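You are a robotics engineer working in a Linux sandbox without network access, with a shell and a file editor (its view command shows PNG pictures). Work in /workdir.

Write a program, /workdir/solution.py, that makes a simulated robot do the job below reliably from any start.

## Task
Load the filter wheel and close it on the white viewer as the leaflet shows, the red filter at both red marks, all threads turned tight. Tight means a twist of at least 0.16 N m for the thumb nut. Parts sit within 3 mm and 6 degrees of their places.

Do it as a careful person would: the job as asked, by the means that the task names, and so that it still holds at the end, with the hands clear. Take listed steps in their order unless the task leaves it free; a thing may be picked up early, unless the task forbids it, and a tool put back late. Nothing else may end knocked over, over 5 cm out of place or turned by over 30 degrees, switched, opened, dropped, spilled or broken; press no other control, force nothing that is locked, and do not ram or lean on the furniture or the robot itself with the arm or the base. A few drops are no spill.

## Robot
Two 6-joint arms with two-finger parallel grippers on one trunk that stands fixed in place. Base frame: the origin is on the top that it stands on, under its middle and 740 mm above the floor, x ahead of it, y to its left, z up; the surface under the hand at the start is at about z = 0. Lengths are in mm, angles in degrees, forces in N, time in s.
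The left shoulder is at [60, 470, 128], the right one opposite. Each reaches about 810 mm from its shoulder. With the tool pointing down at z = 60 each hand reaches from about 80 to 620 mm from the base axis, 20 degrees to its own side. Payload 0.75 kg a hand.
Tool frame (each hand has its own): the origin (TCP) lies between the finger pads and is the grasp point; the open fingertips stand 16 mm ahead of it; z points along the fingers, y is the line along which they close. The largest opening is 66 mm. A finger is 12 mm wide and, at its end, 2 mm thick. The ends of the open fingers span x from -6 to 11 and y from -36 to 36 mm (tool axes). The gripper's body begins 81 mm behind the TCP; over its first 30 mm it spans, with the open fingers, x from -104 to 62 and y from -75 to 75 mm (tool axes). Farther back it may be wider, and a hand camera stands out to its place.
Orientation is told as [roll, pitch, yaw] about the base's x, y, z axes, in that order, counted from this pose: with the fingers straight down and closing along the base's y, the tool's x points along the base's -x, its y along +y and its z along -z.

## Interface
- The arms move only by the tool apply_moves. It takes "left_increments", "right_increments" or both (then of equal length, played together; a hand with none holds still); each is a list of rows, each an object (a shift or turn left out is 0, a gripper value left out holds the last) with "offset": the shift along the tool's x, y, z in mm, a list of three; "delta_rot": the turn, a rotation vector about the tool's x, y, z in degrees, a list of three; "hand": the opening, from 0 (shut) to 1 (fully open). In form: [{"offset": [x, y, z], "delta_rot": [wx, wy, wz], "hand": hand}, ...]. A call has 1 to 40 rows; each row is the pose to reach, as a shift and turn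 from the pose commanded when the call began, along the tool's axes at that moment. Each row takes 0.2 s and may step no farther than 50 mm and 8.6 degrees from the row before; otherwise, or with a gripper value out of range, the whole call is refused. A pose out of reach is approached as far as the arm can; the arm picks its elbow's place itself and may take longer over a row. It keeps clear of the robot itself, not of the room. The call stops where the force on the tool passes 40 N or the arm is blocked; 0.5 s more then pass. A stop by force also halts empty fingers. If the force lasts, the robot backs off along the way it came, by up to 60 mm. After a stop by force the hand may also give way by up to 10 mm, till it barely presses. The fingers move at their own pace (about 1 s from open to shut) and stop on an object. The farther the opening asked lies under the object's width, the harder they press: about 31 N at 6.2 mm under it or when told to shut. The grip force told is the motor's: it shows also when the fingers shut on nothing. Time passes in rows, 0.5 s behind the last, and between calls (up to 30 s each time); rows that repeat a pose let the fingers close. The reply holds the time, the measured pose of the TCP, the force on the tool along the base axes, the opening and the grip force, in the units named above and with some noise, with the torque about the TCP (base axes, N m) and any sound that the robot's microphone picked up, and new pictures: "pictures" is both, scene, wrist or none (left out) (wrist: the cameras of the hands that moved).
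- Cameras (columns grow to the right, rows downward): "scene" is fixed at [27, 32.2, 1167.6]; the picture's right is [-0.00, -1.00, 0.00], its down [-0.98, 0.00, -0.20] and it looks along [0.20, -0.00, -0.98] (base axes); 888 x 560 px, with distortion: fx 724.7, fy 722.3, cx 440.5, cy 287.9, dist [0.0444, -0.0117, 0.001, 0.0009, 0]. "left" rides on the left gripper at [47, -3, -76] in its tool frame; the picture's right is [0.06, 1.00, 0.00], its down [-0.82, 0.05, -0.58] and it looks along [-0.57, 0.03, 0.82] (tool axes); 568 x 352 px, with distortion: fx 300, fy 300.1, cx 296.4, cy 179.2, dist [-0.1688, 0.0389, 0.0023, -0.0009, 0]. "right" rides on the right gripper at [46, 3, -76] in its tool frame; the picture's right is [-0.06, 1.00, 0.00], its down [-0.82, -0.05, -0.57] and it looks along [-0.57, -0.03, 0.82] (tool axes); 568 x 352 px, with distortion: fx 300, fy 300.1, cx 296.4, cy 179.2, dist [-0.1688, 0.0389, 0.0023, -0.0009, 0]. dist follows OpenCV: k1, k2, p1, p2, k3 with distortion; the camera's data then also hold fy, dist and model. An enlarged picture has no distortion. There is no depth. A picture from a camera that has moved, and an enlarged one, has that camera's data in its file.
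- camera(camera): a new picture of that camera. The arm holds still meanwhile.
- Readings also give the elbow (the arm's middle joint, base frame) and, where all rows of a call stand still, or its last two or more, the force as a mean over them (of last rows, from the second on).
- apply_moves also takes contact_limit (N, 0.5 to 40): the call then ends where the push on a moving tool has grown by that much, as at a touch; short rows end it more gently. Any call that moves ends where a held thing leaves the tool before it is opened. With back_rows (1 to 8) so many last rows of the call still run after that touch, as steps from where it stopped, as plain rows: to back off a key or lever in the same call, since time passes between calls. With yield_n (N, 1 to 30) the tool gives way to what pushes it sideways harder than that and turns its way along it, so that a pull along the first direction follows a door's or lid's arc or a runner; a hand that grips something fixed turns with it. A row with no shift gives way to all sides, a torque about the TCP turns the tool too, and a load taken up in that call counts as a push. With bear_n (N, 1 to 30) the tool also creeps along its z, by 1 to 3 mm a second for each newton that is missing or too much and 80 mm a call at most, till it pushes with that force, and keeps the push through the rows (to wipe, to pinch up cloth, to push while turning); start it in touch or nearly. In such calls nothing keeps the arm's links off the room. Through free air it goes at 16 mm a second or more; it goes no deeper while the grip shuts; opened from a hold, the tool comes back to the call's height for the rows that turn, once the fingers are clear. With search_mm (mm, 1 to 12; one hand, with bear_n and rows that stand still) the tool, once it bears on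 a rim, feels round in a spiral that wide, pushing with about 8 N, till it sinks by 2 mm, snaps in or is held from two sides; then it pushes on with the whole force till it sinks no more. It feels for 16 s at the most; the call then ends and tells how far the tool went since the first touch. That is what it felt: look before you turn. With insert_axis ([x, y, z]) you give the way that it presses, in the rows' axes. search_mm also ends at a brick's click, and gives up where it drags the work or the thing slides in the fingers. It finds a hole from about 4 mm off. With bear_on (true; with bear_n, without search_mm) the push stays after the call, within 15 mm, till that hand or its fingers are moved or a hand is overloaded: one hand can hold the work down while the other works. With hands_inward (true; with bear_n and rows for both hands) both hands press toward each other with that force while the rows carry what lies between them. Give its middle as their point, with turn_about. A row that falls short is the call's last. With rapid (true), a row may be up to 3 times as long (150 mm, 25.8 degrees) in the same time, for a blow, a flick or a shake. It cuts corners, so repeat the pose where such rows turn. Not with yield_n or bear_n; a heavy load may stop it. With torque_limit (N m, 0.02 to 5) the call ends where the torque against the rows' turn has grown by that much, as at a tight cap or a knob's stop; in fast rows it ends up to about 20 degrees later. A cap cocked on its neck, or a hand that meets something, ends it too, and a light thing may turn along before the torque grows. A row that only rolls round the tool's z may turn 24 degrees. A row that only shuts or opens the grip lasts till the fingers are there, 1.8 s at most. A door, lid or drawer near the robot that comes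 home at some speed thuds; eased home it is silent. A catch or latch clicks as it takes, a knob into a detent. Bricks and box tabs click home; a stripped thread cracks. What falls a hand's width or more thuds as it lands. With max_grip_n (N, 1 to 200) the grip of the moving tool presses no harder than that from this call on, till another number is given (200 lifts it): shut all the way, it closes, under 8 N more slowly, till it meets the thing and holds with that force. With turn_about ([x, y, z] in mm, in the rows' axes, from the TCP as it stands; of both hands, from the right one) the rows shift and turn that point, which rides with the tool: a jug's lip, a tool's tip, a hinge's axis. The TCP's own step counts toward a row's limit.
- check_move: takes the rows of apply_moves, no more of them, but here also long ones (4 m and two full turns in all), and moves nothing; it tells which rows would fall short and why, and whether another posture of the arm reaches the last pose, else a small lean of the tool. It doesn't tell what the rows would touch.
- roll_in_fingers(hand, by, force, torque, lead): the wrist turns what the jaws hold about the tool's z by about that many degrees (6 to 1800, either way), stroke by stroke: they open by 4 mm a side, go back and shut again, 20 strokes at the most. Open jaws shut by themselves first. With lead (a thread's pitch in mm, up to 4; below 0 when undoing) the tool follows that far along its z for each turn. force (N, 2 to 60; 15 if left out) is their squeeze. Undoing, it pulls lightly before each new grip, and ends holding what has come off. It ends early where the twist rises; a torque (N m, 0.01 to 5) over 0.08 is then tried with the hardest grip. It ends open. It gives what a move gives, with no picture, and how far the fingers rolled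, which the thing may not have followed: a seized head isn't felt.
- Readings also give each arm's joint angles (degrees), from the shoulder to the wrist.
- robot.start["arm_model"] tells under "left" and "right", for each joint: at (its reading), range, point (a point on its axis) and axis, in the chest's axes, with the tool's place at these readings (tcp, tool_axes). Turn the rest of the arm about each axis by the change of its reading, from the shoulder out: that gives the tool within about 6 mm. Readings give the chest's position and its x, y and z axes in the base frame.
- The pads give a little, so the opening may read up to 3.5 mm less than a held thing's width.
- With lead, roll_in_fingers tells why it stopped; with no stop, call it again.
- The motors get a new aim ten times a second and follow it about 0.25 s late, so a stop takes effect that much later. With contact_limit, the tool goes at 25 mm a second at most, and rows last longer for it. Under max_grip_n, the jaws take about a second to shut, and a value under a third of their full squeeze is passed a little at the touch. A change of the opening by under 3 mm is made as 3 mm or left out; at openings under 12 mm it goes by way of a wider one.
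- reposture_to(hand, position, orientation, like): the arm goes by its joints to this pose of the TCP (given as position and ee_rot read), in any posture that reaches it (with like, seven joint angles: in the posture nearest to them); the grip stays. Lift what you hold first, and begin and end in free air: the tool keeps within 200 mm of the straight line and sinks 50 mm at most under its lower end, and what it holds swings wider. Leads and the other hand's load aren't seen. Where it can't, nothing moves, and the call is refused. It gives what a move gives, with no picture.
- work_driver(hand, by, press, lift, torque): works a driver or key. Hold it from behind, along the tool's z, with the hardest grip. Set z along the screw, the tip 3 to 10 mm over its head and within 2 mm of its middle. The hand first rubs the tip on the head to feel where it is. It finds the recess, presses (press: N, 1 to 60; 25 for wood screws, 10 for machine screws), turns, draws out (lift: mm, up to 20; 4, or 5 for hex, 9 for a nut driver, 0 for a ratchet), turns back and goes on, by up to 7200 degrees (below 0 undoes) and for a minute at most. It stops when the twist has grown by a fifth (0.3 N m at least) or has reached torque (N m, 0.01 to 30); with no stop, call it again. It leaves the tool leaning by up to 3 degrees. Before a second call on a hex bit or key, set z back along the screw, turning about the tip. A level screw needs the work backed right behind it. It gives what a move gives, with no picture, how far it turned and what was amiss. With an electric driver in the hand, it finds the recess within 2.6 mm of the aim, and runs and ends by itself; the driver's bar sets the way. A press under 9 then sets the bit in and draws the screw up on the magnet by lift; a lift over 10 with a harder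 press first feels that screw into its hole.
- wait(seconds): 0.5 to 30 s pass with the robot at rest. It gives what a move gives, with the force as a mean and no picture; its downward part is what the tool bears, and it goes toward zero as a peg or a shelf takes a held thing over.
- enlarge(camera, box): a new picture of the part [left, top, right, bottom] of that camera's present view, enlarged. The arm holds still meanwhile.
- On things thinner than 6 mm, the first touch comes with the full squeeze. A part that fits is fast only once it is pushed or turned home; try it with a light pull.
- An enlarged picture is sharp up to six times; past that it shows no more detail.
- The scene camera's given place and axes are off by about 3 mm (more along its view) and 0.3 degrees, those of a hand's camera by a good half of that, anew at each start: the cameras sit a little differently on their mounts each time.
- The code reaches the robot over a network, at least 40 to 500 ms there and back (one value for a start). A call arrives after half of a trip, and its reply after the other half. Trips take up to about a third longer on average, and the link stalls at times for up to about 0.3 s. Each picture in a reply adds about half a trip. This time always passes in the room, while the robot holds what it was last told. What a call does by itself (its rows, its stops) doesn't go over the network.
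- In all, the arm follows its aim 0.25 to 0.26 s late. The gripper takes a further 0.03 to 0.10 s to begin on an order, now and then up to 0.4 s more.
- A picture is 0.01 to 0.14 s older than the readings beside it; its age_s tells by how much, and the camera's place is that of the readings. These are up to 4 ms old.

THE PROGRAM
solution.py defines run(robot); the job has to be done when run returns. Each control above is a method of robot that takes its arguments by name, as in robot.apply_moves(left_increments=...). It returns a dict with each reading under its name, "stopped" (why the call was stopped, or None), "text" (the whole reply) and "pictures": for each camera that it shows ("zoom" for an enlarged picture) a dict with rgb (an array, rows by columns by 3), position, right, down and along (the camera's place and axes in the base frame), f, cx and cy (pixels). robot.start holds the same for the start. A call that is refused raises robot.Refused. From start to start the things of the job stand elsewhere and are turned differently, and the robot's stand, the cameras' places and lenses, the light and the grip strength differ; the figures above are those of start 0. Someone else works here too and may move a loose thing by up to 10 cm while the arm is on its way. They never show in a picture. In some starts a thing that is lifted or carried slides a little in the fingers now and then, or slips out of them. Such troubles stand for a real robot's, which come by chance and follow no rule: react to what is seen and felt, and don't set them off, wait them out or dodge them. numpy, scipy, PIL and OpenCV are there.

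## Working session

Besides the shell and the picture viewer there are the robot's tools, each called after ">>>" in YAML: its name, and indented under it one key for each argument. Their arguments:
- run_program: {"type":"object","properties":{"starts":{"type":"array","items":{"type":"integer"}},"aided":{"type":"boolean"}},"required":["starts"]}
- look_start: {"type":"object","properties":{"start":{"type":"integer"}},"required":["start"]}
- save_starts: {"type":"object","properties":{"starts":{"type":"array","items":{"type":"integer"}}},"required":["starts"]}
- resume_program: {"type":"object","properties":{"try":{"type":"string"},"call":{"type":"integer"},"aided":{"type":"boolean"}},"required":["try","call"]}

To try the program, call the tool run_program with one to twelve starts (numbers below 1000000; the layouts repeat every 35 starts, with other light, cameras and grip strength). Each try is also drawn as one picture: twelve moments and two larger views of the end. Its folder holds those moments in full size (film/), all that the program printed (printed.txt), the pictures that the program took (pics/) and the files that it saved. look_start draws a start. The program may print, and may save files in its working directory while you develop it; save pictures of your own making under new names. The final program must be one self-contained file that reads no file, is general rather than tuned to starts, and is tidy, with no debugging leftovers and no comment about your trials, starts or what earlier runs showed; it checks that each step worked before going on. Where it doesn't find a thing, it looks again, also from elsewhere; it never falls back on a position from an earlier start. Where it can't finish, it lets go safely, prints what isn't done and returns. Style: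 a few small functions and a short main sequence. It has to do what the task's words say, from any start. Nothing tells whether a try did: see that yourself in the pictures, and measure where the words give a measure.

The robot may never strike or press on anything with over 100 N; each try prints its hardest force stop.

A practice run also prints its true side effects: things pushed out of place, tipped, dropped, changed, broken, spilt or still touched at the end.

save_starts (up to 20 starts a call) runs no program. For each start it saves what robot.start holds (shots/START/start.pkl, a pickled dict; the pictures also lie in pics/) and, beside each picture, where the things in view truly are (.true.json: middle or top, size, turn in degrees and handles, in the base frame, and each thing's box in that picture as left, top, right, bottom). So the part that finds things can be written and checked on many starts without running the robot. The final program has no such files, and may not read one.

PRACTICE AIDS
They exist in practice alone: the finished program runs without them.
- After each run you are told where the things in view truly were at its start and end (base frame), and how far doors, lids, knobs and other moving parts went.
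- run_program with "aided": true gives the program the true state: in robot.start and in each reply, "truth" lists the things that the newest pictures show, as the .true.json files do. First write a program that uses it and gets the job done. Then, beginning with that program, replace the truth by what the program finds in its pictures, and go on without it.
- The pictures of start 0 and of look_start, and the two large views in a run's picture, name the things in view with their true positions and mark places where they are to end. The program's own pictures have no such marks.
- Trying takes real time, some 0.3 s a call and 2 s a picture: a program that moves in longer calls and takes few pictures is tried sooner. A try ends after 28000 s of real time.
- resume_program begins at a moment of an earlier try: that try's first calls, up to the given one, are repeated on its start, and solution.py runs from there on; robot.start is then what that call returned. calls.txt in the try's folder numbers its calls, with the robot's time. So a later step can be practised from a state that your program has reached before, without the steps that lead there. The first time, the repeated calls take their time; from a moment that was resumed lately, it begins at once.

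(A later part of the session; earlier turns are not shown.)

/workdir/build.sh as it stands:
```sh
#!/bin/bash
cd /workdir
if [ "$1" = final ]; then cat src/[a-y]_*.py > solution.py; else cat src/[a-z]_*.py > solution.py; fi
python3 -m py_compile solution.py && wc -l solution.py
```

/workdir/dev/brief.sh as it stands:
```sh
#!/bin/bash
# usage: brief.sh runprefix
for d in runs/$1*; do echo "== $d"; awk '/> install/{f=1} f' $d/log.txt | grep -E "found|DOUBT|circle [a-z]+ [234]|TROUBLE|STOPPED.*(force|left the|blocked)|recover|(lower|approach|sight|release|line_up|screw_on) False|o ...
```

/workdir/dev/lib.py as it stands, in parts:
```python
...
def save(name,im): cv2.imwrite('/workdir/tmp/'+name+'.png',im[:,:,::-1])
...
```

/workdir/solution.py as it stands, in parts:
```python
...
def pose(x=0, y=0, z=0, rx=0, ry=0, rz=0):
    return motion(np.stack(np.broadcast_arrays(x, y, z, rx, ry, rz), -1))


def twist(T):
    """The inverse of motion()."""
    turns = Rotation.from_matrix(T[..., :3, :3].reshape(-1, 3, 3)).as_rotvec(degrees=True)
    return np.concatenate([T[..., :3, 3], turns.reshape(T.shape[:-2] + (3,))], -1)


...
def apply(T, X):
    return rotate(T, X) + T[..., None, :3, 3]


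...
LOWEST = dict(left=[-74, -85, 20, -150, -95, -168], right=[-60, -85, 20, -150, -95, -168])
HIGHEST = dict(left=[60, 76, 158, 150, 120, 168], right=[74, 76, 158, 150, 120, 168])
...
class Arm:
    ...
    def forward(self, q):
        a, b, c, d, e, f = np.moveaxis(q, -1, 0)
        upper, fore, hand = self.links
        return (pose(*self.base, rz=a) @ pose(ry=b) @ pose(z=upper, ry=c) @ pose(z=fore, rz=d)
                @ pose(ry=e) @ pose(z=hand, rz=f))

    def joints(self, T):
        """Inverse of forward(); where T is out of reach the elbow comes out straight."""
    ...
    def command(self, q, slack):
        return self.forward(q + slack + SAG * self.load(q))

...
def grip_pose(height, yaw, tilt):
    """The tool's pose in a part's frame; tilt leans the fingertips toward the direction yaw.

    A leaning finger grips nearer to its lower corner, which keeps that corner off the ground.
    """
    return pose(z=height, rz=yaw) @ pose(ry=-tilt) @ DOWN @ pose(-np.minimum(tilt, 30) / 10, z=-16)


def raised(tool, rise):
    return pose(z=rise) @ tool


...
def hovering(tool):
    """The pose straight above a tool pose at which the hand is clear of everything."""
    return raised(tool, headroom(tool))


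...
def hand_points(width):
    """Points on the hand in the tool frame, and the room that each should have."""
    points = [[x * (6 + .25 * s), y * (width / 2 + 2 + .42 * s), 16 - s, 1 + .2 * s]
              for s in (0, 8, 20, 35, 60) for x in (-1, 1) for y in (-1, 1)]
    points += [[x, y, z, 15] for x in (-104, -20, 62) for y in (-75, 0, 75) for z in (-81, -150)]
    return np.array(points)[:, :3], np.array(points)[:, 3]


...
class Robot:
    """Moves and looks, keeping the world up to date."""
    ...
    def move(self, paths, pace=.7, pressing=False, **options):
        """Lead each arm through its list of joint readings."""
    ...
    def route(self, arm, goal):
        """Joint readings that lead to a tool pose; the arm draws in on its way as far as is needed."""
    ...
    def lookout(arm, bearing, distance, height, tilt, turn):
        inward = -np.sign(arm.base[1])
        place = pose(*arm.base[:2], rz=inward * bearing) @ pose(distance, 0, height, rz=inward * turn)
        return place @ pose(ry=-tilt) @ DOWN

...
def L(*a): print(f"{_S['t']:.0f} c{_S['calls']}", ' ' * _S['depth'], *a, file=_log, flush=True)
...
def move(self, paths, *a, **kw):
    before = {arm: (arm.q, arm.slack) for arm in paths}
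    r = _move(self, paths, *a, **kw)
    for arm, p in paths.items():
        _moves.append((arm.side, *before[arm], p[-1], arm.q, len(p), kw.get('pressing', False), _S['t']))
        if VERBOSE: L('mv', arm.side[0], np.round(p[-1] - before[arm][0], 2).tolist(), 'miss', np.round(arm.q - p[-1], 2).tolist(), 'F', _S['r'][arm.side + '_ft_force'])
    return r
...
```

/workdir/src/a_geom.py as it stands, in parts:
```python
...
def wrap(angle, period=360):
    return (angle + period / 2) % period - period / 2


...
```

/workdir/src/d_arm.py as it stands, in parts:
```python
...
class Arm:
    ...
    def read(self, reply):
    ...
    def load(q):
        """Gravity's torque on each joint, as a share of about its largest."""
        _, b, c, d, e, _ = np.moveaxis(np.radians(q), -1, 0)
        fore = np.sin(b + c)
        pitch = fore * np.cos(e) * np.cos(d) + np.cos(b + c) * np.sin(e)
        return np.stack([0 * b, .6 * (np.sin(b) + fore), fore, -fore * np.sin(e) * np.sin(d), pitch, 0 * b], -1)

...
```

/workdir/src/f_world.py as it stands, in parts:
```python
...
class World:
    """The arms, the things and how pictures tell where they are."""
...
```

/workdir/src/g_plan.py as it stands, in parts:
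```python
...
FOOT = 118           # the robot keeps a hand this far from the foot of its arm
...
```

View /workdir/tmp/a.png

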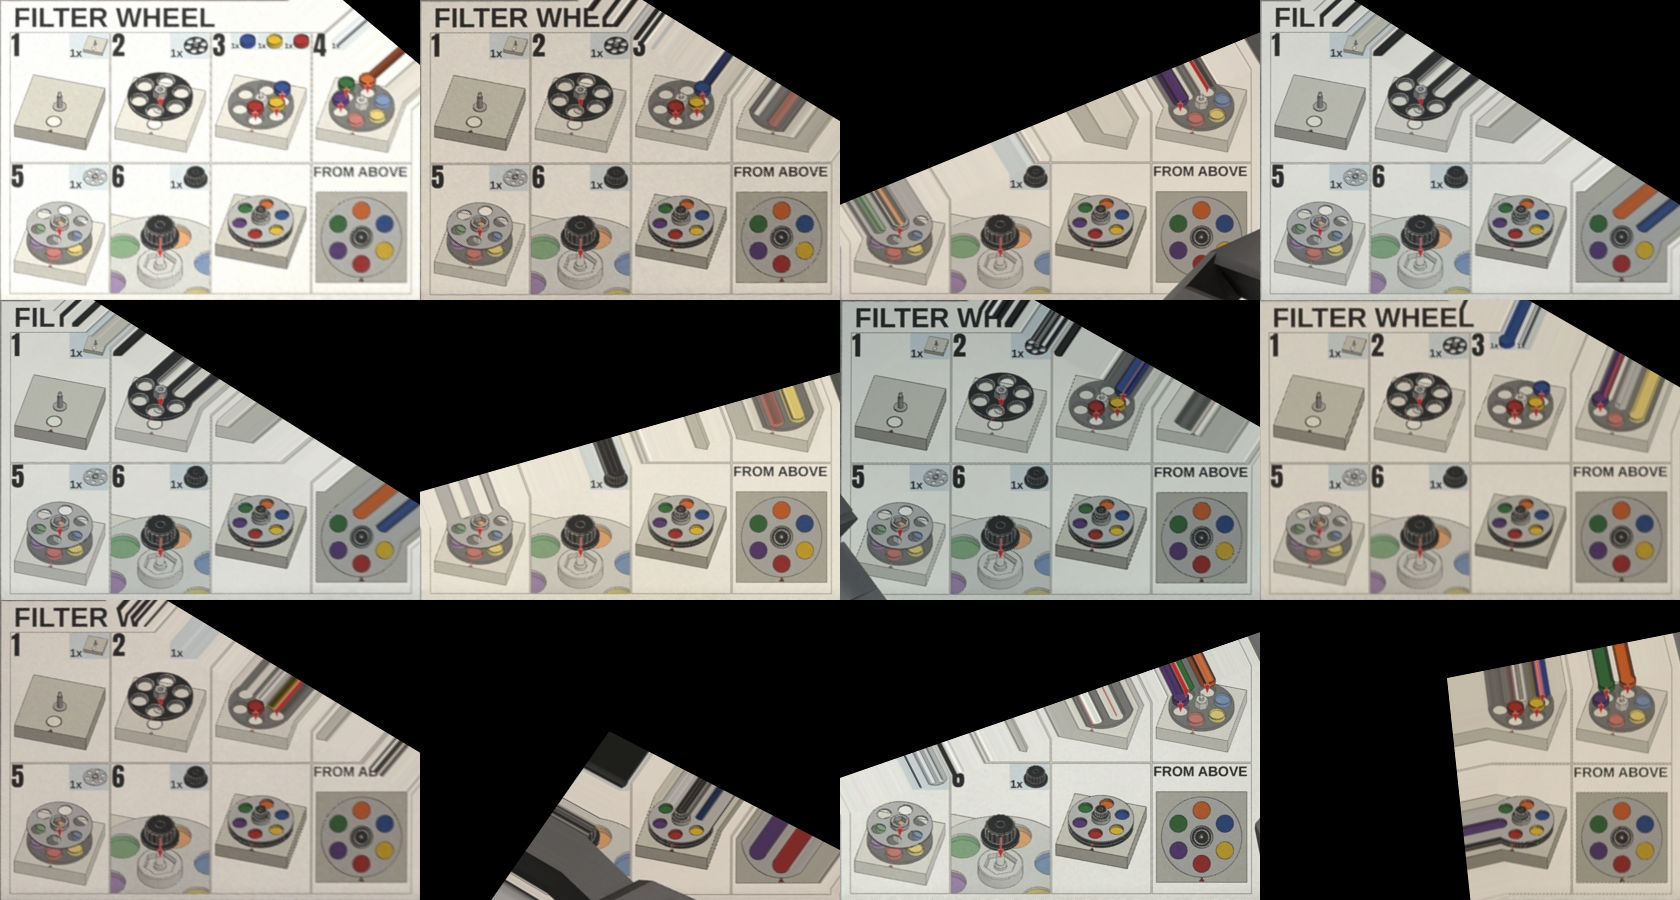

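>>> run_program:
  starts: [57,58,59,60,61,62,63,64,82,83,85,88]

```text
start 57: the program ran to its end; ended at 764 s after 509 calls; force stops 0; side effects: none; picture: runs/024_start57/film.png
truly, at the start (base frame, mm): filter viewer middle [373.0, 11.0, 44.0], turned -111.0 degrees; filter wheel middle [361.0, 223.0, 15.0], turned -94.0 degrees; red filter middle [284.0, -385.0, 8.0], turned -162.0 degrees; yellow filter middle [118.0, 348.0, 8.0], turned 84.0 degrees; blue filter middle [393.0, 465.0, 8.0], turned 166.0 degrees; orange filter middle [403.0, -507.0, 8.0], turned -164.0 degrees; green filter middle [122.0, -176.0, 8.0], turned -102.0 degrees; purple filter middle [188.0, -114.0, 8.0], turned 167.0 degrees; wheel cover middle [470.0, -320.0, 8.0], turned 14.0 degrees; thumb nut middle [498.0, 381.0, 9.0], turned -127.0 degrees; leaflet middle [610.0, 59.0, 133.0], turned -88.0 degrees
truly, at the end (base frame, mm): filter viewer middle [373.0, 11.0, 44.0], turned -111.0 degrees; filter wheel middle [373.0, 11.0, 57.0], turned -112.0 degrees; red filter middle [325.0, 31.0, 53.0], turned 170.0 degrees; yellow filter middle [332.0, -20.0, 53.0], turned -78.0 degrees; blue filter middle [380.0, -40.0, 53.0], turned 99.0 degrees; orange filter middle [421.0, -8.0, 53.0], turned -140.0 degrees; green filter middle [414.0, 43.0, 53.0], turned 137.0 degrees; purple filter middle [366.0, 63.0, 53.0], turned 125.0 degrees; wheel cover middle [373.0, 12.0, 68.0], turned 68.0 degrees; thumb nut middle [373.0, 11.0, 86.0], turned 162.0 degrees

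start 58: the program ran to its end; ended at 600 s after 360 calls; force stops 0; side effects: none; picture: runs/024_start58/film.png
truly, at the start (base frame, mm): filter viewer middle [310.0, 22.0, 44.0], turned -178.0 degrees; filter wheel middle [344.0, 268.0, 15.0], turned -63.0 degrees; red filter middle [169.0, -332.0, 8.0], turned -136.0 degrees; yellow filter middle [380.0, 424.0, 8.0], turned 122.0 degrees; blue filter middle [251.0, 512.0, 8.0], turned -74.0 degrees; orange filter middle [448.0, -367.0, 8.0], turned 85.0 degrees; green filter middle [101.0, -8.0, 8.0], turned 84.0 degrees; purple filter middle [178.0, -121.0, 8.0], turned 143.0 degrees; wheel cover middle [377.0, -199.0, 8.0], turned -89.0 degrees; thumb nut middle [168.0, 162.0, 9.0], turned -75.0 degrees; leaflet middle [604.0, 113.0, 133.0], turned -86.0 degrees
truly, at the end (base frame, mm): filter viewer middle [310.0, 22.0, 44.0], turned -178.0 degrees; filter wheel middle [310.0, 22.0, 57.0], turned -179.0 degrees; red filter middle [309.0, 74.0, 53.0], turned 113.0 degrees; yellow filter middle [265.0, 47.0, 53.0], turned 64.0 degrees; blue filter middle [265.0, -5.0, 53.0], turned 158.0 degrees; orange filter middle [311.0, -30.0, 53.0], turned 149.0 degrees; green filter middle [355.0, -3.0, 53.0], turned -16.0 degrees; purple filter middle [355.0, 49.0, 53.0], turned 105.0 degrees; wheel cover middle [310.0, 22.0, 68.0], turned -59.0 degrees; thumb nut middle [310.0, 22.0, 86.0], turned -41.0 degrees; aperture ring middle [270.0, -880.0, 9.0], turned -90.0 degrees; large lens cell middle [390.0, -860.0, 10.0], turned -90.0 degrees

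start 59: the program ran to its end; ended at 634 s after 338 calls; force stops 0; side effects: none; picture: runs/024_start59/film.png
truly, at the start (base frame, mm): filter viewer middle [324.0, -59.0, 44.0], turned 41.0 degrees; filter wheel middle [353.0, 206.0, 15.0], turned -175.0 degrees; red filter middle [310.0, -299.0, 8.0], turned 13.0 degrees; yellow filter middle [277.0, 334.0, 8.0], turned 90.0 degrees; blue filter middle [217.0, 453.0, 8.0], turned -87.0 degrees; orange filter middle [347.0, -406.0, 8.0], turned -13.0 degrees; green filter middle [93.0, -172.0, 8.0], turned -60.0 degrees; purple filter middle [240.0, -236.0, 8.0], turned 141.0 degrees; wheel cover middle [475.0, -321.0, 8.0], turned 178.0 degrees; thumb nut middle [418.0, 361.0, 9.0], turned -119.0 degrees; leaflet middle [590.0, 32.0, 133.0], turned -91.0 degrees
truly, at the end (base frame, mm): filter viewer middle [324.0, -59.0, 44.0], turned 41.0 degrees; filter wheel middle [324.0, -60.0, 57.0], turned 40.0 degrees; red filter middle [358.0, -99.0, 53.0], turned 72.0 degrees; yellow filter middle [375.0, -50.0, 53.0], turned 95.0 degrees; blue filter middle [341.0, -11.0, 53.0], turned -123.0 degrees; orange filter middle [290.0, -20.0, 53.0], turned 59.0 degrees; green filter middle [272.0, -69.0, 53.0], turned -140.0 degrees; purple filter middle [307.0, -108.0, 53.0], turned 140.0 degrees; wheel cover middle [324.0, -60.0, 68.0], turned -140.0 degrees; thumb nut middle [324.0, -59.0, 86.0], turned 136.0 degrees

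start 60: the program ran to its end; ended at 592 s after 359 calls; force stops 0; side effects: none; picture: runs/024_start60/film.png
truly, at the start (base frame, mm): filter viewer middle [269.0, 36.0, 44.0], turned -12.0 degrees; filter wheel middle [246.0, 262.0, 15.0], turned -174.0 degrees; red filter middle [393.0, -388.0, 8.0], turned -99.0 degrees; yellow filter middle [251.0, 405.0, 8.0], turned -44.0 degrees; blue filter middle [371.0, 517.0, 8.0], turned -99.0 degrees; orange filter middle [312.0, -373.0, 8.0], turned -57.0 degrees; green filter middle [180.0, -124.0, 8.0], turned 113.0 degrees; purple filter middle [150.0, -346.0, 8.0], turned 7.0 degrees; wheel cover middle [383.0, -197.0, 8.0], turned -101.0 degrees; thumb nut middle [415.0, 224.0, 9.0], turned 16.0 degrees; leaflet middle [615.0, 70.0, 133.0], turned -90.0 degrees
truly, at the end (base frame, mm): filter viewer middle [269.0, 36.0, 44.0], turned -12.0 degrees; filter wheel middle [269.0, 36.0, 57.0], turned -13.0 degrees; red filter middle [258.0, -15.0, 53.0], turned -62.0 degrees; yellow filter middle [308.0, 1.0, 53.0], turned -92.0 degrees; blue filter middle [319.0, 52.0, 53.0], turned -136.0 degrees; orange filter middle [281.0, 87.0, 53.0], turned -2.0 degrees; green filter middle [231.0, 72.0, 53.0], turned 109.0 degrees; purple filter middle [220.0, 21.0, 53.0], turned 11.0 degrees; wheel cover middle [270.0, 36.0, 68.0], turned -72.0 degrees; thumb nut middle [269.0, 36.0, 86.0], turned -42.0 degrees; aperture ring middle [270.0, -880.0, 9.0], turned -90.0 degrees; large lens cell middle [390.0, -860.0, 10.0], turned -90.0 degrees

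start 61: the program ran to its end; ended at 527 s after 354 calls; force stops 0; side effects: none; picture: runs/024_start61/film.png
truly, at the start (base frame, mm): filter viewer middle [348.0, 22.0, 44.0], turned -80.0 degrees; filter wheel middle [257.0, 267.0, 15.0], turned -71.0 degrees; red filter middle [322.0, -423.0, 8.0], turned 49.0 degrees; yellow filter middle [324.0, 427.0, 8.0], turned 55.0 degrees; blue filter middle [504.0, 396.0, 8.0], turned -119.0 degrees; orange filter middle [525.0, -415.0, 8.0], turned -35.0 degrees; green filter middle [166.0, -46.0, 8.0], turned 95.0 degrees; purple filter middle [113.0, -322.0, 8.0], turned 160.0 degrees; wheel cover middle [384.0, -229.0, 8.0], turned -111.0 degrees; thumb nut middle [488.0, 262.0, 9.0], turned 156.0 degrees; leaflet middle [607.0, -29.0, 133.0], turned -88.0 degrees
truly, at the end (base frame, mm): filter viewer middle [348.0, 22.0, 44.0], turned -80.0 degrees; filter wheel middle [348.0, 22.0, 57.0], turned -80.0 degrees; red filter middle [297.0, 12.0, 53.0], turned 74.0 degrees; yellow filter middle [331.0, -27.0, 53.0], turned -1.0 degrees; blue filter middle [382.0, -17.0, 53.0], turned -166.0 degrees; orange filter middle [399.0, 32.0, 53.0], turned 11.0 degrees; green filter middle [365.0, 71.0, 53.0], turned 17.0 degrees; purple filter middle [314.0, 61.0, 53.0], turned 29.0 degrees; wheel cover middle [348.0, 22.0, 68.0], turned -80.0 degrees; thumb nut middle [348.0, 22.0, 86.0], turned 55.0 degrees

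start 62: the program ran to its end; ended at 521 s after 327 calls; force stops 0; side effects: none; picture: runs/024_start62/film.png
truly, at the start (base frame, mm): filter viewer middle [321.0, 77.0, 44.0], turned -87.0 degrees; filter wheel middle [225.0, 296.0, 15.0], turned 117.0 degrees; red filter middle [277.0, -424.0, 8.0], turned 32.0 degrees; yellow filter middle [278.0, 518.0, 8.0], turned 55.0 degrees; blue filter middle [409.0, 533.0, 8.0], turned 49.0 degrees; orange filter middle [512.0, -404.0, 8.0], turned 163.0 degrees; green filter middle [136.0, -148.0, 8.0], turned 100.0 degrees; purple filter middle [253.0, -348.0, 8.0], turned 114.0 degrees; wheel cover middle [329.0, -142.0, 8.0], turned -12.0 degrees; thumb nut middle [477.0, 356.0, 9.0], turned -86.0 degrees; leaflet middle [552.0, 100.0, 133.0], turned -86.0 degrees
truly, at the end (base frame, mm): filter viewer middle [321.0, 77.0, 44.0], turned -87.0 degrees; filter wheel middle [321.0, 77.0, 57.0], turned -85.0 degrees; red filter middle [269.0, 72.0, 53.0], turned 51.0 degrees; yellow filter middle [299.0, 30.0, 53.0], turned -82.0 degrees; blue filter middle [351.0, 34.0, 53.0], turned -20.0 degrees; orange filter middle [373.0, 82.0, 53.0], turned -162.0 degrees; green filter middle [342.0, 124.0, 53.0], turned -1.0 degrees; purple filter middle [291.0, 119.0, 53.0], turned -89.0 degrees; wheel cover middle [321.0, 77.0, 68.0], turned -24.0 degrees; thumb nut middle [321.0, 77.0, 86.0], turned -81.0 degrees; aperture ring middle [220.0, -880.0, 9.0], turned -90.0 degrees

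start 63: the program ran to its end; ended at 588 s after 395 calls; force stops 0; side effects: none; picture: runs/024_start63/film.png
truly, at the start (base frame, mm): filter viewer middle [338.0, 4.0, 44.0], turned -113.0 degrees; filter wheel middle [407.0, 234.0, 15.0], turned 14.0 degrees; red filter middle [210.0, -521.0, 8.0], turned 49.0 degrees; yellow filter middle [221.0, 301.0, 8.0], turned -69.0 degrees; blue filter middle [422.0, 443.0, 8.0], turned 33.0 degrees; orange filter middle [299.0, -512.0, 8.0], turned -28.0 degrees; green filter middle [161.0, -66.0, 8.0], turned -101.0 degrees; purple filter middle [219.0, -340.0, 8.0], turned -26.0 degrees; wheel cover middle [437.0, -349.0, 8.0], turned -134.0 degrees; thumb nut middle [353.0, 382.0, 9.0], turned 112.0 degrees; leaflet middle [614.0, 0.0, 133.0], turned -90.0 degrees
truly, at the end (base frame, mm): filter viewer middle [338.0, 4.0, 44.0], turned -113.0 degrees; filter wheel middle [338.0, 4.0, 57.0], turned -114.0 degrees; red filter middle [291.0, 26.0, 53.0], turned 84.0 degrees; yellow filter middle [296.0, -26.0, 53.0], turned -39.0 degrees; blue filter middle [343.0, -47.0, 53.0], turned -35.0 degrees; orange filter middle [385.0, -18.0, 53.0], turned 1.0 degrees; green filter middle [380.0, 34.0, 53.0], turned -175.0 degrees; purple filter middle [333.0, 56.0, 53.0], turned 109.0 degrees; wheel cover middle [338.0, 4.0, 68.0], turned -116.0 degrees; thumb nut middle [338.0, 4.0, 86.0], turned 76.0 degrees

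start 64: the program ran to its end; ended at 692 s after 445 calls; force stops 0; side effects: none; picture: runs/024_start64/film.png
truly, at the start (base frame, mm): filter viewer middle [402.0, 35.0, 44.0], turned -92.0 degrees; filter wheel middle [156.0, 279.0, 15.0], turned 107.0 degrees; red filter middle [179.0, -345.0, 8.0], turned -107.0 degrees; yellow filter middle [349.0, 325.0, 8.0], turned -127.0 degrees; blue filter middle [488.0, 422.0, 8.0], turned 97.0 degrees; orange filter middle [339.0, -373.0, 8.0], turned 80.0 degrees; green filter middle [178.0, 30.0, 8.0], turned 109.0 degrees; purple filter middle [122.0, -90.0, 8.0], turned -176.0 degrees; wheel cover middle [378.0, -202.0, 8.0], turned 9.0 degrees; thumb nut middle [248.0, 49.0, 9.0], turned 165.0 degrees; leaflet middle [614.0, 50.0, 133.0], turned -90.0 degrees
truly, at the end (base frame, mm): filter viewer middle [406.0, 50.0, 44.0], turned -90.0 degrees; filter wheel middle [406.0, 50.0, 57.0], turned -90.0 degrees; red filter middle [354.0, 50.0, 53.0], turned -14.0 degrees; yellow filter middle [381.0, 5.0, 53.0], turned -176.0 degrees; blue filter middle [433.0, 6.0, 53.0], turned 59.0 degrees; orange filter middle [458.0, 51.0, 53.0], turned 100.0 degrees; green filter middle [432.0, 96.0, 53.0], turned 158.0 degrees; purple filter middle [380.0, 95.0, 53.0], turned 109.0 degrees; wheel cover middle [406.0, 51.0, 68.0], turned 31.0 degrees; thumb nut middle [406.0, 50.0, 86.0], turned -144.0 degrees; aperture ring middle [270.0, -880.0, 9.0], turned -90.0 degrees; large lens cell middle [390.0, -860.0, 10.0], turned -90.0 degrees

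start 82: the program ran to its end; ended at 720 s after 427 calls; force stops 0; side effects: none; picture: runs/024_start82/film.png
truly, at the start (base frame, mm): filter viewer middle [375.0, 38.0, 44.0], turned -84.0 degrees; filter wheel middle [239.0, 294.0, 15.0], turned -55.0 degrees; red filter middle [179.0, -388.0, 8.0], turned 28.0 degrees; yellow filter middle [216.0, 462.0, 8.0], turned 60.0 degrees; blue filter middle [328.0, 448.0, 8.0], turned -104.0 degrees; orange filter middle [428.0, -411.0, 8.0], turned 28.0 degrees; green filter middle [140.0, 28.0, 8.0], turned -145.0 degrees; purple filter middle [208.0, -84.0, 8.0], turned 46.0 degrees; wheel cover middle [391.0, -203.0, 8.0], turned 175.0 degrees; thumb nut middle [417.0, 305.0, 9.0], turned -133.0 degrees; leaflet middle [614.0, 51.0, 133.0], turned -90.0 degrees
truly, at the end (base frame, mm): filter viewer middle [375.0, 38.0, 44.0], turned -84.0 degrees; filter wheel middle [375.0, 38.0, 57.0], turned -84.0 degrees; red filter middle [323.0, 33.0, 53.0], turned -90.0 degrees; yellow filter middle [353.0, -9.0, 53.0], turned -77.0 degrees; blue filter middle [405.0, -4.0, 53.0], turned -155.0 degrees; orange filter middle [426.0, 43.0, 53.0], turned 67.0 degrees; green filter middle [396.0, 85.0, 53.0], turned -39.0 degrees; purple filter middle [344.0, 80.0, 53.0], turned 129.0 degrees; wheel cover middle [375.0, 38.0, 68.0], turned -144.0 degrees; thumb nut middle [375.0, 38.0, 86.0], turned -157.0 degrees; aperture ring middle [270.0, -880.0, 9.0], turned -90.0 degrees; large lens cell middle [390.0, -860.0, 10.0], turned -90.0 degrees

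start 83: the program ran to its end; ended at 580 s after 356 calls; force stops 0; side effects: none; picture: runs/024_start83/film.png
truly, at the start (base frame, mm): filter viewer middle [343.0, 29.0, 44.0], turned 10.0 degrees; filter wheel middle [248.0, 236.0, 15.0], turned 81.0 degrees; red filter middle [193.0, -385.0, 8.0], turned -118.0 degrees; yellow filter middle [420.0, 327.0, 8.0], turned -99.0 degrees; blue filter middle [393.0, 499.0, 8.0], turned -69.0 degrees; orange filter middle [462.0, -330.0, 8.0], turned -105.0 degrees; green filter middle [102.0, 42.0, 8.0], turned 120.0 degrees; purple filter middle [140.0, -166.0, 8.0], turned 45.0 degrees; wheel cover middle [325.0, -201.0, 8.0], turned -87.0 degrees; thumb nut middle [183.0, 74.0, 9.0], turned 126.0 degrees; leaflet middle [614.0, 50.0, 133.0], turned -90.0 degrees
truly, at the end (base frame, mm): filter viewer middle [343.0, 29.0, 44.0], turned 10.0 degrees; filter wheel middle [343.0, 29.0, 57.0], turned 11.0 degrees; red filter middle [353.0, -23.0, 53.0], turned -83.0 degrees; yellow filter middle [392.0, 11.0, 53.0], turned -130.0 degrees; blue filter middle [382.0, 63.0, 53.0], turned -173.0 degrees; orange filter middle [334.0, 80.0, 53.0], turned -66.0 degrees; green filter middle [294.0, 45.0, 53.0], turned -136.0 degrees; purple filter middle [304.0, -5.0, 53.0], turned -37.0 degrees; wheel cover middle [343.0, 28.0, 68.0], turned -49.0 degrees; thumb nut middle [343.0, 29.0, 86.0], turned 172.0 degrees

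start 85: the program ran to its end; ended at 849 s after 574 calls; force stops 0; side effects: none; picture: runs/024_start85/film.png
truly, at the start (base frame, mm): filter viewer middle [355.0, 3.0, 44.0], turned -117.0 degrees; filter wheel middle [337.0, 274.0, 15.0], turned 168.0 degrees; red filter middle [226.0, -423.0, 8.0], turned 44.0 degrees; yellow filter middle [200.0, 488.0, 8.0], turned -75.0 degrees; blue filter middle [528.0, 498.0, 8.0], turned -104.0 degrees; orange filter middle [236.0, -357.0, 8.0], turned -82.0 degrees; green filter middle [169.0, -173.0, 8.0], turned 140.0 degrees; purple filter middle [172.0, -260.0, 8.0], turned -176.0 degrees; wheel cover middle [377.0, -280.0, 8.0], turned -176.0 degrees; thumb nut middle [95.0, 211.0, 9.0], turned -136.0 degrees; leaflet middle [614.0, 0.0, 133.0], turned -90.0 degrees
truly, at the end (base frame, mm): filter viewer middle [355.0, 3.0, 44.0], turned -117.0 degrees; filter wheel middle [356.0, 3.0, 57.0], turned -118.0 degrees; red filter middle [310.0, 27.0, 53.0], turned 129.0 degrees; yellow filter middle [312.0, -25.0, 53.0], turned 55.0 degrees; blue filter middle [358.0, -49.0, 53.0], turned -156.0 degrees; orange filter middle [401.0, -22.0, 53.0], turned -103.0 degrees; green filter middle [400.0, 30.0, 53.0], turned 103.0 degrees; purple filter middle [353.0, 55.0, 53.0], turned -168.0 degrees; wheel cover middle [356.0, 3.0, 68.0], turned -178.0 degrees; thumb nut middle [355.0, 3.0, 86.0], turned 138.0 degrees
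truly, parts that move: light switch rocker turns from -7 (shut) to 7 (open) degrees: 7 at the start, 7 to 7 on the way, 7 at the end

start 88: the program ran to its end; ended at 555 s after 395 calls; force stops 0; side effects: none; picture: runs/024_start88/film.png
truly, at the start (base frame, mm): filter viewer middle [321.0, 19.0, 44.0], turned 6.0 degrees; filter wheel middle [353.0, 293.0, 15.0], turned -67.0 degrees; red filter middle [222.0, -427.0, 8.0], turned 128.0 degrees; blue filter middle [197.0, 434.0, 8.0], turned -13.0 degrees; orange filter middle [452.0, -395.0, 8.0], turned 155.0 degrees; green filter middle [155.0, -35.0, 8.0], turned -42.0 degrees; purple filter middle [209.0, -157.0, 8.0], turned 15.0 degrees; wheel cover middle [358.0, -206.0, 8.0], turned 122.0 degrees; thumb nut middle [520.0, 348.0, 9.0], turned 142.0 degrees; leaflet middle [585.0, 11.0, 133.0], turned -92.0 degrees
truly, at the end (base frame, mm): filter viewer middle [353.0, 82.0, 44.0], turned 7.0 degrees; filter wheel middle [353.0, 83.0, 57.0], turned 8.0 degrees; red filter middle [360.0, 31.0, 53.0], turned 50.0 degrees; yellow filter middle [401.0, 63.0, 53.0], turned 138.0 degrees; blue filter middle [394.0, 115.0, 53.0], turned 77.0 degrees; orange filter middle [346.0, 134.0, 53.0], turned -147.0 degrees; purple filter middle [312.0, 51.0, 53.0], turned -17.0 degrees; wheel cover middle [353.0, 83.0, 68.0], turned 128.0 degrees; thumb nut middle [353.0, 82.0, 86.0], turned 102.0 degrees; aperture ring middle [270.0, -880.0, 9.0], turned -90.0 degrees; large lens cell middle [390.0, -860.0, 10.0], turned -90.0 degrees
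```

```bash
cd /workdir; cp solution.py wip/sol_024.py; dev/brief.sh 024 58 22; cat runs/024_*/printed.txt | sort | uniq -c | cut -c1-160 | head -20
```

```text
== runs/024_start57
139 c91 > waystation yellow|158 c94 TEXT left hand out of reach, approached as far as |160 c96 TEXT left hand out of reach, approached as far as |162 c97 < approach False|166 c100 TEXT left hand out of reach, approached as far as|168 c102 TEXT left hand out of reach, approached as far as|169 c104 TEXT left hand out of reach, approached as far as|171 c105 < approach False|175 c108 TEXT left hand out of reach, approached as far as|177 c110 TEXT left hand out of reach, approached as far as|179 c111 < approach False|193 c114 TEXT left hand out of reach, approached as far as|194 c116 TEXT left hand out of reach, approached as far as|196 c118 TEXT left hand out of reach, approached as far as|197 c119 < approach False|206 c122 TEXT left hand out of reach, approached as far as|208 c124 TEXT left hand out of reach, approached as far as|341 c228 circle purple 2|498 c343 circle cover 2|501 c345 circle cover 3|504 c347 circle cover 4|507 c349 < lower False
0.1 2.2 2.2 2.6 3.8 3.2 4.4 -0.3 -1.4 -1.4
== runs/024_start58
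230 c143 circle red 2|508 c317 TROUBLE the fingers do not get round the nut|508 c317 > recover nut
-0.3 0.2 -0.8 2.3 1.9 -0.2 -0.9 -0.9 -1.3 -1.5
== runs/024_start59
114 c57 circle wheel 2|118 c59 circle wheel 3|144 c74 < approach False|147 c76 v41 found blue [227.4 361.7 -0. ] -2|399 c245 > waystation nut
-0.1 0.0 -0.2 -2.6 -3.4 -2.2 -0.6 -0.6 -0.7 -0.3
== runs/024_start60
360 c248 STOPPED stopped in row 3 (right hand): the held t|360 c248 TROUBLE a move was stopped: stopped in row 3 (rig|360 c248 > recover cover|369 c252 v89 found cover [ 387.1 -197.3 0. ] -11
-0.0 1.7 0.5 0.1 -0.9 0.3 -0.9 -0.9 0.0 -0.1
== runs/024_start61
74 c52 circle wheel 2|107 c84 circle blue 2|110 c86 circle blue 3|113 c88 circle blue 4|366 c278 TROUBLE the fingers do not get round the nut|366 c278 > recover nut|520 c351 TEXT left hand out of reach, approached as far as
-0.2 -0.3 -2.2 -1.9 -4.2 -3.6 -4.9 0.1 0.8 0.7
== runs/024_start62
74 c46 circle wheel 2|302 c221 circle cover 2|309 c227 > waystation nut
-0.2 -0.8 -0.5 -0.8 -0.6 -0.0 -0.0 -0.0 2.6 2.7
== runs/024_start63
420 c310 TROUBLE the nut slipped in the fingers|420 c310 TROUBLE the nut slipped in the fingers|420 c310 > recover nut|422 c311 > waystation nut
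-0.4 0.1 -1.9 -1.5 1.2 3.1 4.7 0.1 -2.1 -2.0
== runs/024_start64
104 c64 circle wheel 2|212 c145 STOPPED stopped in row 1 (right hand): the held t|212 c145 TROUBLE a move was stopped: stopped in row 1 (rig|212 c145 > recover red|219 c149 v62 found red [ 174.8 -351.7 -0. ] 13|236 c156 TEXT right hand out of reach, approached as far a|237 c158 TEXT right hand out of reach, approached as far a|239 c159 < approach False|502 c347 TROUBLE the fingers do not get round the nut|502 c347 > recover nut|533 c363 TROUBLE the fingers do not get round the nut|533 c363 > recover nut|591 c396 STOPPED stopped in row 1 (left hand): the held th
-0.0 0.6 3.3 5.2 5.4 6.6 4.3 -0.3 -0.6 0.1
== runs/024_start82
107 c56 circle wheel 2|474 c299 circle cover 2|660 c395 TROUBLE the fingers do not get round the nut|660 c395 > recover nut
0.3 -3.1 -3.6 -3.9 -6.7 -3.8 -5.8 0.1 -0.0 -0.0
== runs/024_start83

-0.3 -1.3 -2.4 -3.6 -2.2 -5.3 -3.9 0.2 0.3 0.2
== runs/024_start85
109 c65 circle wheel 2|112 c67 circle wheel 3|154 c103 circle blue 2|157 c105 circle blue 3|160 c107 circle blue 4|179 c118 TEXT left hand out of reach, approached as far as|180 c120 TEXT left hand out of reach, approached as far as|182 c121 < approach False|187 c124 TEXT left hand out of reach, approached as far as|188 c126 TEXT left hand out of reach, approached as far as|189 c127 TEXT left hand out of reach, approached as far as|190 c129 TEXT left hand out of reach, approached as far as|192 c130 < approach False|192 c130 > waystation yellow|488 c354 > waystation nut|565 c402 circle nut 2|578 c409 TROUBLE the nut is not on the post|578 c409 > recover nut|585 c411 v153 found nut [354. 3.1 78.3] 157|585 c411 < sight False|585 c411 < screw_on False|719 c501 TROUBLE the nut does not get tight
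0.3 -3.8 -6.3 -8.1 -8.2 -7.8 -9.7 0.0 -0.9 -0.9
== runs/024_start88
41 c14 v11 found viewer [363.6 81.7 -0. ] -83|41 c14 < sight False|77 c54 circle wheel 2|80 c56 circle wheel 3|82 c58 circle wheel 4|85 c60 < lower False|120 c101 TEXT left hand out of reach, approached as far as|121 c103 TEXT left hand out of reach, approached as far as|123 c104 < approach False|128 c109 TEXT left hand out of reach, approached as far as|129 c111 TEXT left hand out of reach, approached as far as|131 c112 < approach False|376 c304 circle cover 2
-0.3 -1.3 -0.4 -1.8 -2.1 -6.2 -6.3 0.0 0.5 0.5
```

```bash
cd /workdir; ls runs/024_start88/film | tail -4; python3 -c "
from PIL import Image
im=Image.open('runs/024_start88/film.png'); print(im.size)
w,h=im.size
im.crop((0,int(h*.58),w,h)).save('tmp/a.png')"
```

```text
08_276s.png
09_364s.png
10_459s.png
11_555s.png
(1280, 1000)
```

View /workdir/tmp/a.png

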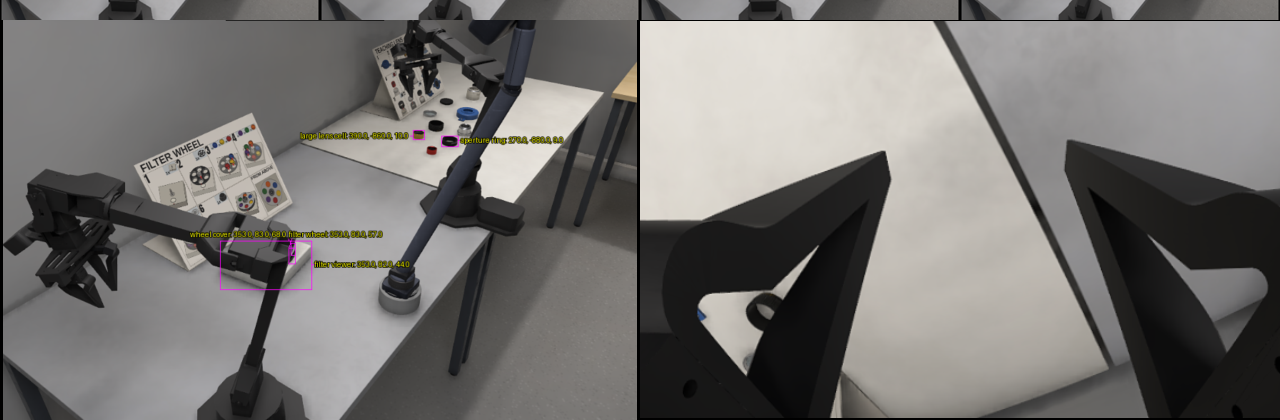

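```bash
cd /workdir; for s in 58 61 82; do grep -B9 -m1 "do not get round" runs/024_start$s/log.txt | cut -c1-175; echo; done; grep -E "green" runs/024_start88/log.txt | tail -4 | cut -c1-120; tail -8 runs/024_start88/log.txt | grep " v" | cut -c1-300
```

```text
492 c310    > clasp left nut
494 c311    width 28.4 q [ -60.1   45.    52.2   -0.8   84.  -149.8]
500 c312    roll 299.8 got 299.5 Mz 0.08 w 28.4 14.8 nutz 81.6
500 c312    > let_go left nut
501 c313     mv l [0.0, 0.0, 0.0, 0.0, 0.0, 0.0] miss [0.0, 0.0, 0.0, 0.0, 0.0, 0.0] F [0.8, -4.2, -4.4]
506 c315    roll -299.8 got -299.5 Mz -0.01 w 41.4 0.1 nutz 80.5
506 c316    v118 cov 0.87/0/w0.41/b2 [-0.2 -0.1 -0.4 -0.  -0.  -0. ] | nut 0.90/0/w0.72/b1 | vie 0.96/0/w0.04/b1 [ 0.   0.1 -0.1  0.  -0.  -0. ]
508 c317    mv l [-0.06, 0.56, 0.0, -0.1, -0.38, 0.0] miss [-0.02, -0.7, 0.22, -0.01, -0.68, -0.15] F [1.2, -0.4, 2.6]
508 c317    settle 1 [ 1.6 -0.6 -5.1  0.4  0.9 -0.1]
508 c317    TROUBLE the fingers do not get round the nut

355 c272     misfit nut [ 0.4 -0.3] [ 0.4  0.  -0.6 -0.7  0.5  0. ]
355 c272    < lower True
359 c273    roll 150.3 got 150.0 Mz 0.05 w 28.6 16.9 nutz 85.3
359 c273    > let_go left nut
360 c274     mv l [0.0, 0.0, 0.0, 0.0, 0.0, 0.0] miss [-0.01, -0.23, 0.44, 0.02, -0.43, 0.08] F [7.2, -12.0, 8.6]
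365 c276    roll -300.1 got -299.8 Mz -0.02 w 40.6 0.1 nutz 84.8
365 c277    v110 cov 0.88/3/w0.39/b4 [-0.6 -0.9  0.  -0.7 -0.2 -0. ] | nut 0.82/1/w0.65/b2 | vie 0.92/0/w0.04/b1 [ 0.1 -0.  -0.2 -0.1 -0.  -0.1]
366 c278    mv l [-0.19, -0.94, 1.4, 0.32, -1.74, 0.0] miss [-0.05, 0.8, -0.5, 0.17, 0.24, -0.18] F [7.5, -11.1, 0.9]
366 c278    settle 1 [ 0.6 -0.6  4.9 -0.2 -0.5  0.1]
366 c278    TROUBLE the fingers do not get round the nut

639 c388    width 28.5 q [ -53.2   49.2   44.8   -2.6   85.2 -149.9]
650 c389    roll 299.9 got 299.3 Mz 0.08 w 28.5 15.2 nutz 79.7
650 c389    > let_go left nut
652 c390     mv l [0.0, 0.0, 0.0, 0.0, 0.0, 0.0] miss [0.0, 0.0, 0.02, -0.0, -0.02, 0.0] F [0.3, -0.8, 2.1]
657 c392    roll -299.6 got -299.2 Mz 0.01 w 40.6 0.1 nutz 78.6
657 c393    v134 cov 0.88/0/w0.43/b2 [-0.2 -0.2 -0.1 -0.1  0.   0. ] | nut 0.93/0/w0.74/b1 | vie 1.00/0/w0.04/b1 [ 0.  0.  0.  0. -0. -0.]
659 c394    mv l [-0.1, 0.0, 0.0, 0.0, -0.34, 0.0] miss [0.05, 0.03, -0.05, 0.07, -0.73, -0.14] F [1.6, -2.4, 1.2]
660 c395    mv l [-0.07, 0.0, 0.52, 0.0, 0.2, 0.0] miss [-0.09, 0.02, 0.87, 0.13, -0.2, -0.15] F [7.8, -10.8, 6.5]
660 c395    settle 2 [-2.1  1.9  4.8 -0.4 -0.9 -0.1]
660 c395    TROUBLE the fingers do not get round the nut

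280 c231   > release green wheel
280 c231    > let_go left green
285 c235   > seated green wheel
285 c235    misfit green [ 0.4 -0.2] [ -0.1   0.4  -0.2   0.   -0.1 -50. ]
549 c394    v136 cov 0.87/1/w0.53/b2 [-0.4  0.3  0.5  0.3 -0.  -0. ] | nut 0.84/0/w0.67/b1 | vie 0.98/0/w0.23/b1 [-0.   0.   0.   0.  -0.1 -0. ]
```

```bash
cd /workdir; grep -h "out of reach" runs/02*/log.txt | sed -E 's/^[0-9]+ c[0-9]+ +//' | sed -E 's/[0-9.]+/N/g' | sort | uniq -c | sort -rn | head -8 | cut -c1-330; awk '/> install yellow/{f=1} /> install red/{f=0} f' runs/024_start57/log.txt | grep -E " mv |settle|approach|> " | cut -c1-150 | sed -n 1,22p; grep -rn "check_move" dev/*.py wip/* | head -3
```

```text
     29 TEXT left hand out of reach, approached as far as the arm can: row N (row N: the arm would meet the robot's body; short by N mm and N degrees)
     13 TEXT right hand out of reach, approached as far as the arm can: row N (row N: the arm would meet the robot's body; short by N mm and N degrees)
      1 TEXT left hand out of reach, approached as far as the arm can: row N (row N: the arm can't take that pose from this posture; short by N mm and N degrees)
139 c91  > install yellow wheel
139 c91   > seated yellow wheel
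139 c91   > waystation yellow
139 c91   > sight left yellow
156 c92    mv l [-12.17, -81.33, 82.51, 1.01, 13.98, -22.58] miss [-3.14, -1.23, 0.16, 0.63, -0.2, -3.2] F [0.9, -3.8, 1.8]
156 c93   > approach left yellow
158 c94    TEXT left hand out of reach, approached as far as the arm can: row 5 (row 5: the arm would meet the robot's body; short by 6.0 mm and 0.0 d
158 c94    mv l [7.28, 18.33, 9.48, -0.67, -26.63, 7.2] miss [0.68, -1.7, -2.46, 0.09, 5.0, 0.52] F [0.5, -0.1, 2.0]
160 c96    TEXT left hand out of reach, approached as far as the arm can: row 1 (row 1: the arm would meet the robot's body; short by 14.0 mm and 1.0 
160 c96    mv l [-0.69, 1.59, 2.59, 0.0, -4.96, -0.61] miss [0.67, -1.61, -2.47, -0.0, 4.86, 0.59] F [0.9, 0.1, 3.0]
160 c96    settle 1 [ -1.    1.4 -14.8  -0.3   0.7  -0.1]
162 c97    mv l [0.0, -6.91, -10.55, -0.01, 17.46, 0.02] miss [0.4, -0.23, -0.34, -0.16, 0.21, 0.47] F [0.8, 0.1, -4.0]
162 c97   < approach False
162 c97   > sight left yellow
164 c98    mv l [3.07, -8.14, 3.78, 0.1, 3.94, 33.1] miss [0.76, -0.17, -0.01, 0.12, -0.14, 0.54] F [1.3, -3.1, 1.1]
164 c99   > approach left yellow
166 c100    TEXT left hand out of reach, approached as far as the arm can: row 6 (row 6: the arm would meet the robot's body; short by 5.0 mm and 0.0 
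166 c100    mv l [-4.91, 17.11, 9.56, -0.12, -26.37, -4.74] miss [-0.16, 0.25, -0.88, -0.23, 1.4, -0.03] F [0.6, -0.8, 2.6]
166 c101    settle 0 [-0.5 -0.9 -3.   0.4  0.7 -0.1]
168 c102    TEXT left hand out of reach, approached as far as the arm can: row 1 (row 1: the arm would meet the robot's body; short by 11.0 mm and 0.0
168 c102    mv l [0.1, 3.57, 3.07, 0.25, -7.39, 0.0] miss [0.04, -3.55, -3.01, -0.37, 7.34, 0.21] F [0.2, 0.3, 2.9]
169 c104    TEXT left hand out of reach, approached as far as the arm can: row 1 (row 1: the arm would meet the robot's body; short by 11.0 mm and 0.0
```

```bash
cd /workdir; cat > tmp/tail.py <<'E'

def _run(raw):
    R=Robot(raw); w=R.world; _S['w']=w; rng=np.random.default_rng(1); out=[]
    for arm in w.arms:
        R.move({arm: R.route(arm, R.lookout(arm, 20, 240, 250, 0, 0))})
        n=0
        while n<450:
            inward=-np.sign(arm.base[1])
            d=rng.uniform(120,230); b=rng.uniform(-20,72); tilt=rng.choice([0,10,20,30,45]); yaw=rng.uniform(0,360)
            tool=pose(*arm.base[:2],rz=inward*b)@pose(d)@grip_pose(9.5,yaw,tilt)
            qs=arm.joints(np.array([hovering(tool),raised(tool,40),tool]))
            if not ((qs>np.array(LOWEST[arm.side])+1).all() and (qs<np.array(HIGHEST[arm.side])-1).all()): continue
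            foot=norm(apply(tool,hand_points(52)[0])-arm.base*[1,1,0],axis=-1).min()
            if foot<85 or foot>175: continue
            path=np.vstack([np.linspace(arm.q,qs[0],4)[1:],qs[1:]])
            rows=twist(inv(arm.command(arm.q,arm.slack))@arm.forward(path))
            try: r=raw.check_move(**{arm.side+'_increments':[dict(offset=x[:3].tolist(),delta_rot=x[3:].tolist(),hand=56/66) for x in rows]})
            except raw.Refused as e: L('refused',e); n+=1; continue
            out.append((arm.side,d,b,tilt,yaw,qs[2],r['text'],[k for k in r])); n+=1
    pickle.dump(out,open('chk.pkl','wb'))
E
./build.sh; cat tmp/tail.py >> solution.py
```

```text
1445 solution.py
```

>>> run_program:
  starts: [0]

```text
start 0: the program ran to its end; ended at 325 s after 902 calls; force stops 0; side effects: none; picture: runs/025_start0/film.png
truly, at the start (base frame, mm): filter viewer middle [326.0, 8.0, 44.0], turned -80.0 degrees; filter wheel middle [310.0, 292.0, 15.0], turned -167.0 degrees; red filter middle [190.0, -374.0, 8.0], turned 99.0 degrees; yellow filter middle [199.0, 488.0, 8.0], turned 144.0 degrees; blue filter middle [492.0, 466.0, 8.0], turned 153.0 degrees; orange filter middle [283.0, -437.0, 8.0], turned 3.0 degrees; green filter middle [241.0, -189.0, 8.0], turned -147.0 degrees; purple filter middle [69.0, -227.0, 8.0], turned 26.0 degrees; wheel cover middle [400.0, -239.0, 8.0], turned -68.0 degrees; thumb nut middle [472.0, 99.0, 9.0], turned 164.0 degrees; leaflet middle [614.0, 50.0, 133.0], turned -90.0 degrees
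truly, at the end (base frame, mm): filter viewer middle [326.0, 8.0, 44.0], turned -80.0 degrees; filter wheel middle [310.0, 292.0, 15.0], turned -167.0 degrees; red filter middle [190.0, -374.0, 8.0], turned 99.0 degrees; yellow filter middle [199.0, 488.0, 8.0], turned 144.0 degrees; blue filter middle [492.0, 466.0, 8.0], turned 153.0 degrees; orange filter middle [283.0, -437.0, 8.0], turned 3.0 degrees; green filter middle [241.0, -189.0, 8.0], turned -147.0 degrees; purple filter middle [69.0, -227.0, 8.0], turned 26.0 degrees; wheel cover middle [400.0, -239.0, 8.0], turned -68.0 degrees; thumb nut middle [472.0, 99.0, 9.0], turned 164.0 degrees
```

```bash
cd /workdir; ./build.sh; python3 - <<'E'
import pickle,re,collections
o=pickle.load(open('runs/025_start0/chk.pkl','rb')); print(len(o),o[0][-1])
c=collections.Counter(re.sub(r'[\d.]+','N',x[6])[:260] for x in o)
for k,v in c.most_common(7): print(v,repr(k))
E
```

```text
1445 solution.py
900 ['stopped', 'text', 'every row is in reach', 'pictures']
429 'every row is in reach'
100 "left hand would fall short: row N, N (row N: the arm would meet the robot's body; short by N mm and N degrees; no clear posture reaches the last pose from here)"
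87 "right hand would fall short: row N, N (row N: the arm would meet the robot's body; short by N mm and N degrees; no clear posture reaches the last pose from here)"
36 "right hand would fall short: row N (row N: the arm would meet the robot's body; short by N mm and N degrees; no clear posture reaches the last pose from here; it does with the tool turned by [-N, N, N] degrees about the base axes)"
30 "left hand would fall short: row N (row N: the arm would meet the robot's body; short by N mm and N degrees; no clear posture reaches the last pose from here; it does with the tool turned by [-N, N, N] degrees about the base axes)"
22 "right hand would fall short: row N, N (row N: the arm would meet the robot's body; short by N mm and N degrees; no clear posture reaches the last pose from here; it does with the tool turned by [-N, N, N] degrees about the base axes)"
19 "right hand would fall short: row N (row N: the arm would meet the robot's body; short by N mm and N degrees; no clear posture reaches the last pose from here; it does with the tool turned by [-N, N, -N] degrees about the base axes)"
```

```bash
cd /workdir; cat > dev/an20.py <<'E'
exec(open('/workdir/dev/lib.py').read())
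from scipy.optimize import minimize
o=pickle.load(open('/workdir/runs/025_start0/chk.pkl','rb')); S=pickle.load(open('/workdir/shots/0/start.pkl','rb')); w=World(S); A={a.side:a for a in w.arms}
ok=np.array([x[6]=='every row is in reach' for x in o]); T=np.array([pose(*-A[x[0]].base*[1,1,0])@A[x[0]].forward(x[5]) for x in o])
d=np.array([x[1] for x in o]); tilt=np.array([x[3] for x in o]); yaw=np.array([wrap(x[4]*(1 if x[0]=='left' else -1)) for x in o]); b=np.array([x[2] for x in o])
for t in (0,10,20,30,45):
    print(t,end=': ')
    for y in range(-180,180,30):
        m=(tilt==t)&(abs(wrap(yaw-y))<15)
        print(f"{y}:{d[m&~ok].max(initial=0):.0f}/{d[m&ok].min(initial=999):.0f}" if m.any() else '',end=' ')
    print()
pts,wanted=hand_points(52); foot=(norm(apply(T,pts),axis=-1)-wanted).min(-1)-FOOT
print('foot: bad up to',np.sort(foot[~ok])[-8:],'ok from',np.sort(foot[ok])[:8])
E
python3 dev/an20.py
```

```text
0: -180:138/160 -150:197/149 -120:172/196 -90:175/179 -60:178/186 -30:162/162 0:151/151 30:169/169 60:176/181 90:172/173 120:167/178 150:168/180 
10:  -150:204/155 -120:171/173 -90:181/179 -60:172/188 -30:177/178 0:173/155 30:172/182 60:180/175 90:183/181 120:176/175 150:173/144 
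20:  -150:187/164 -120:157/161 -90:180/180 -60:176/195 -30:199/181 0:203/203 30:183/200 60:191/189 90:174/184 120:164/165 150:143/144 
30:  -150:157/143 -120:160/154 -90:177/170 -60:202/205 -30:215/210 0:210/219 30:196/208 60:203/210 90:163/185 120:165/159 150:134/152 
45:   -120:186/161 -90:182/171 -60:219/218 -30:228/999  30:217/999 60:220/225 90:180/181 120:161/154 150:0/192 
foot: bad up to [13.1  14.36 15.71 17.02 18.15 25.24 36.5  41.81] ok from [-29.68 -25.57 -24.48 -23.1  -20.   -17.6  -17.53 -17.26]
```

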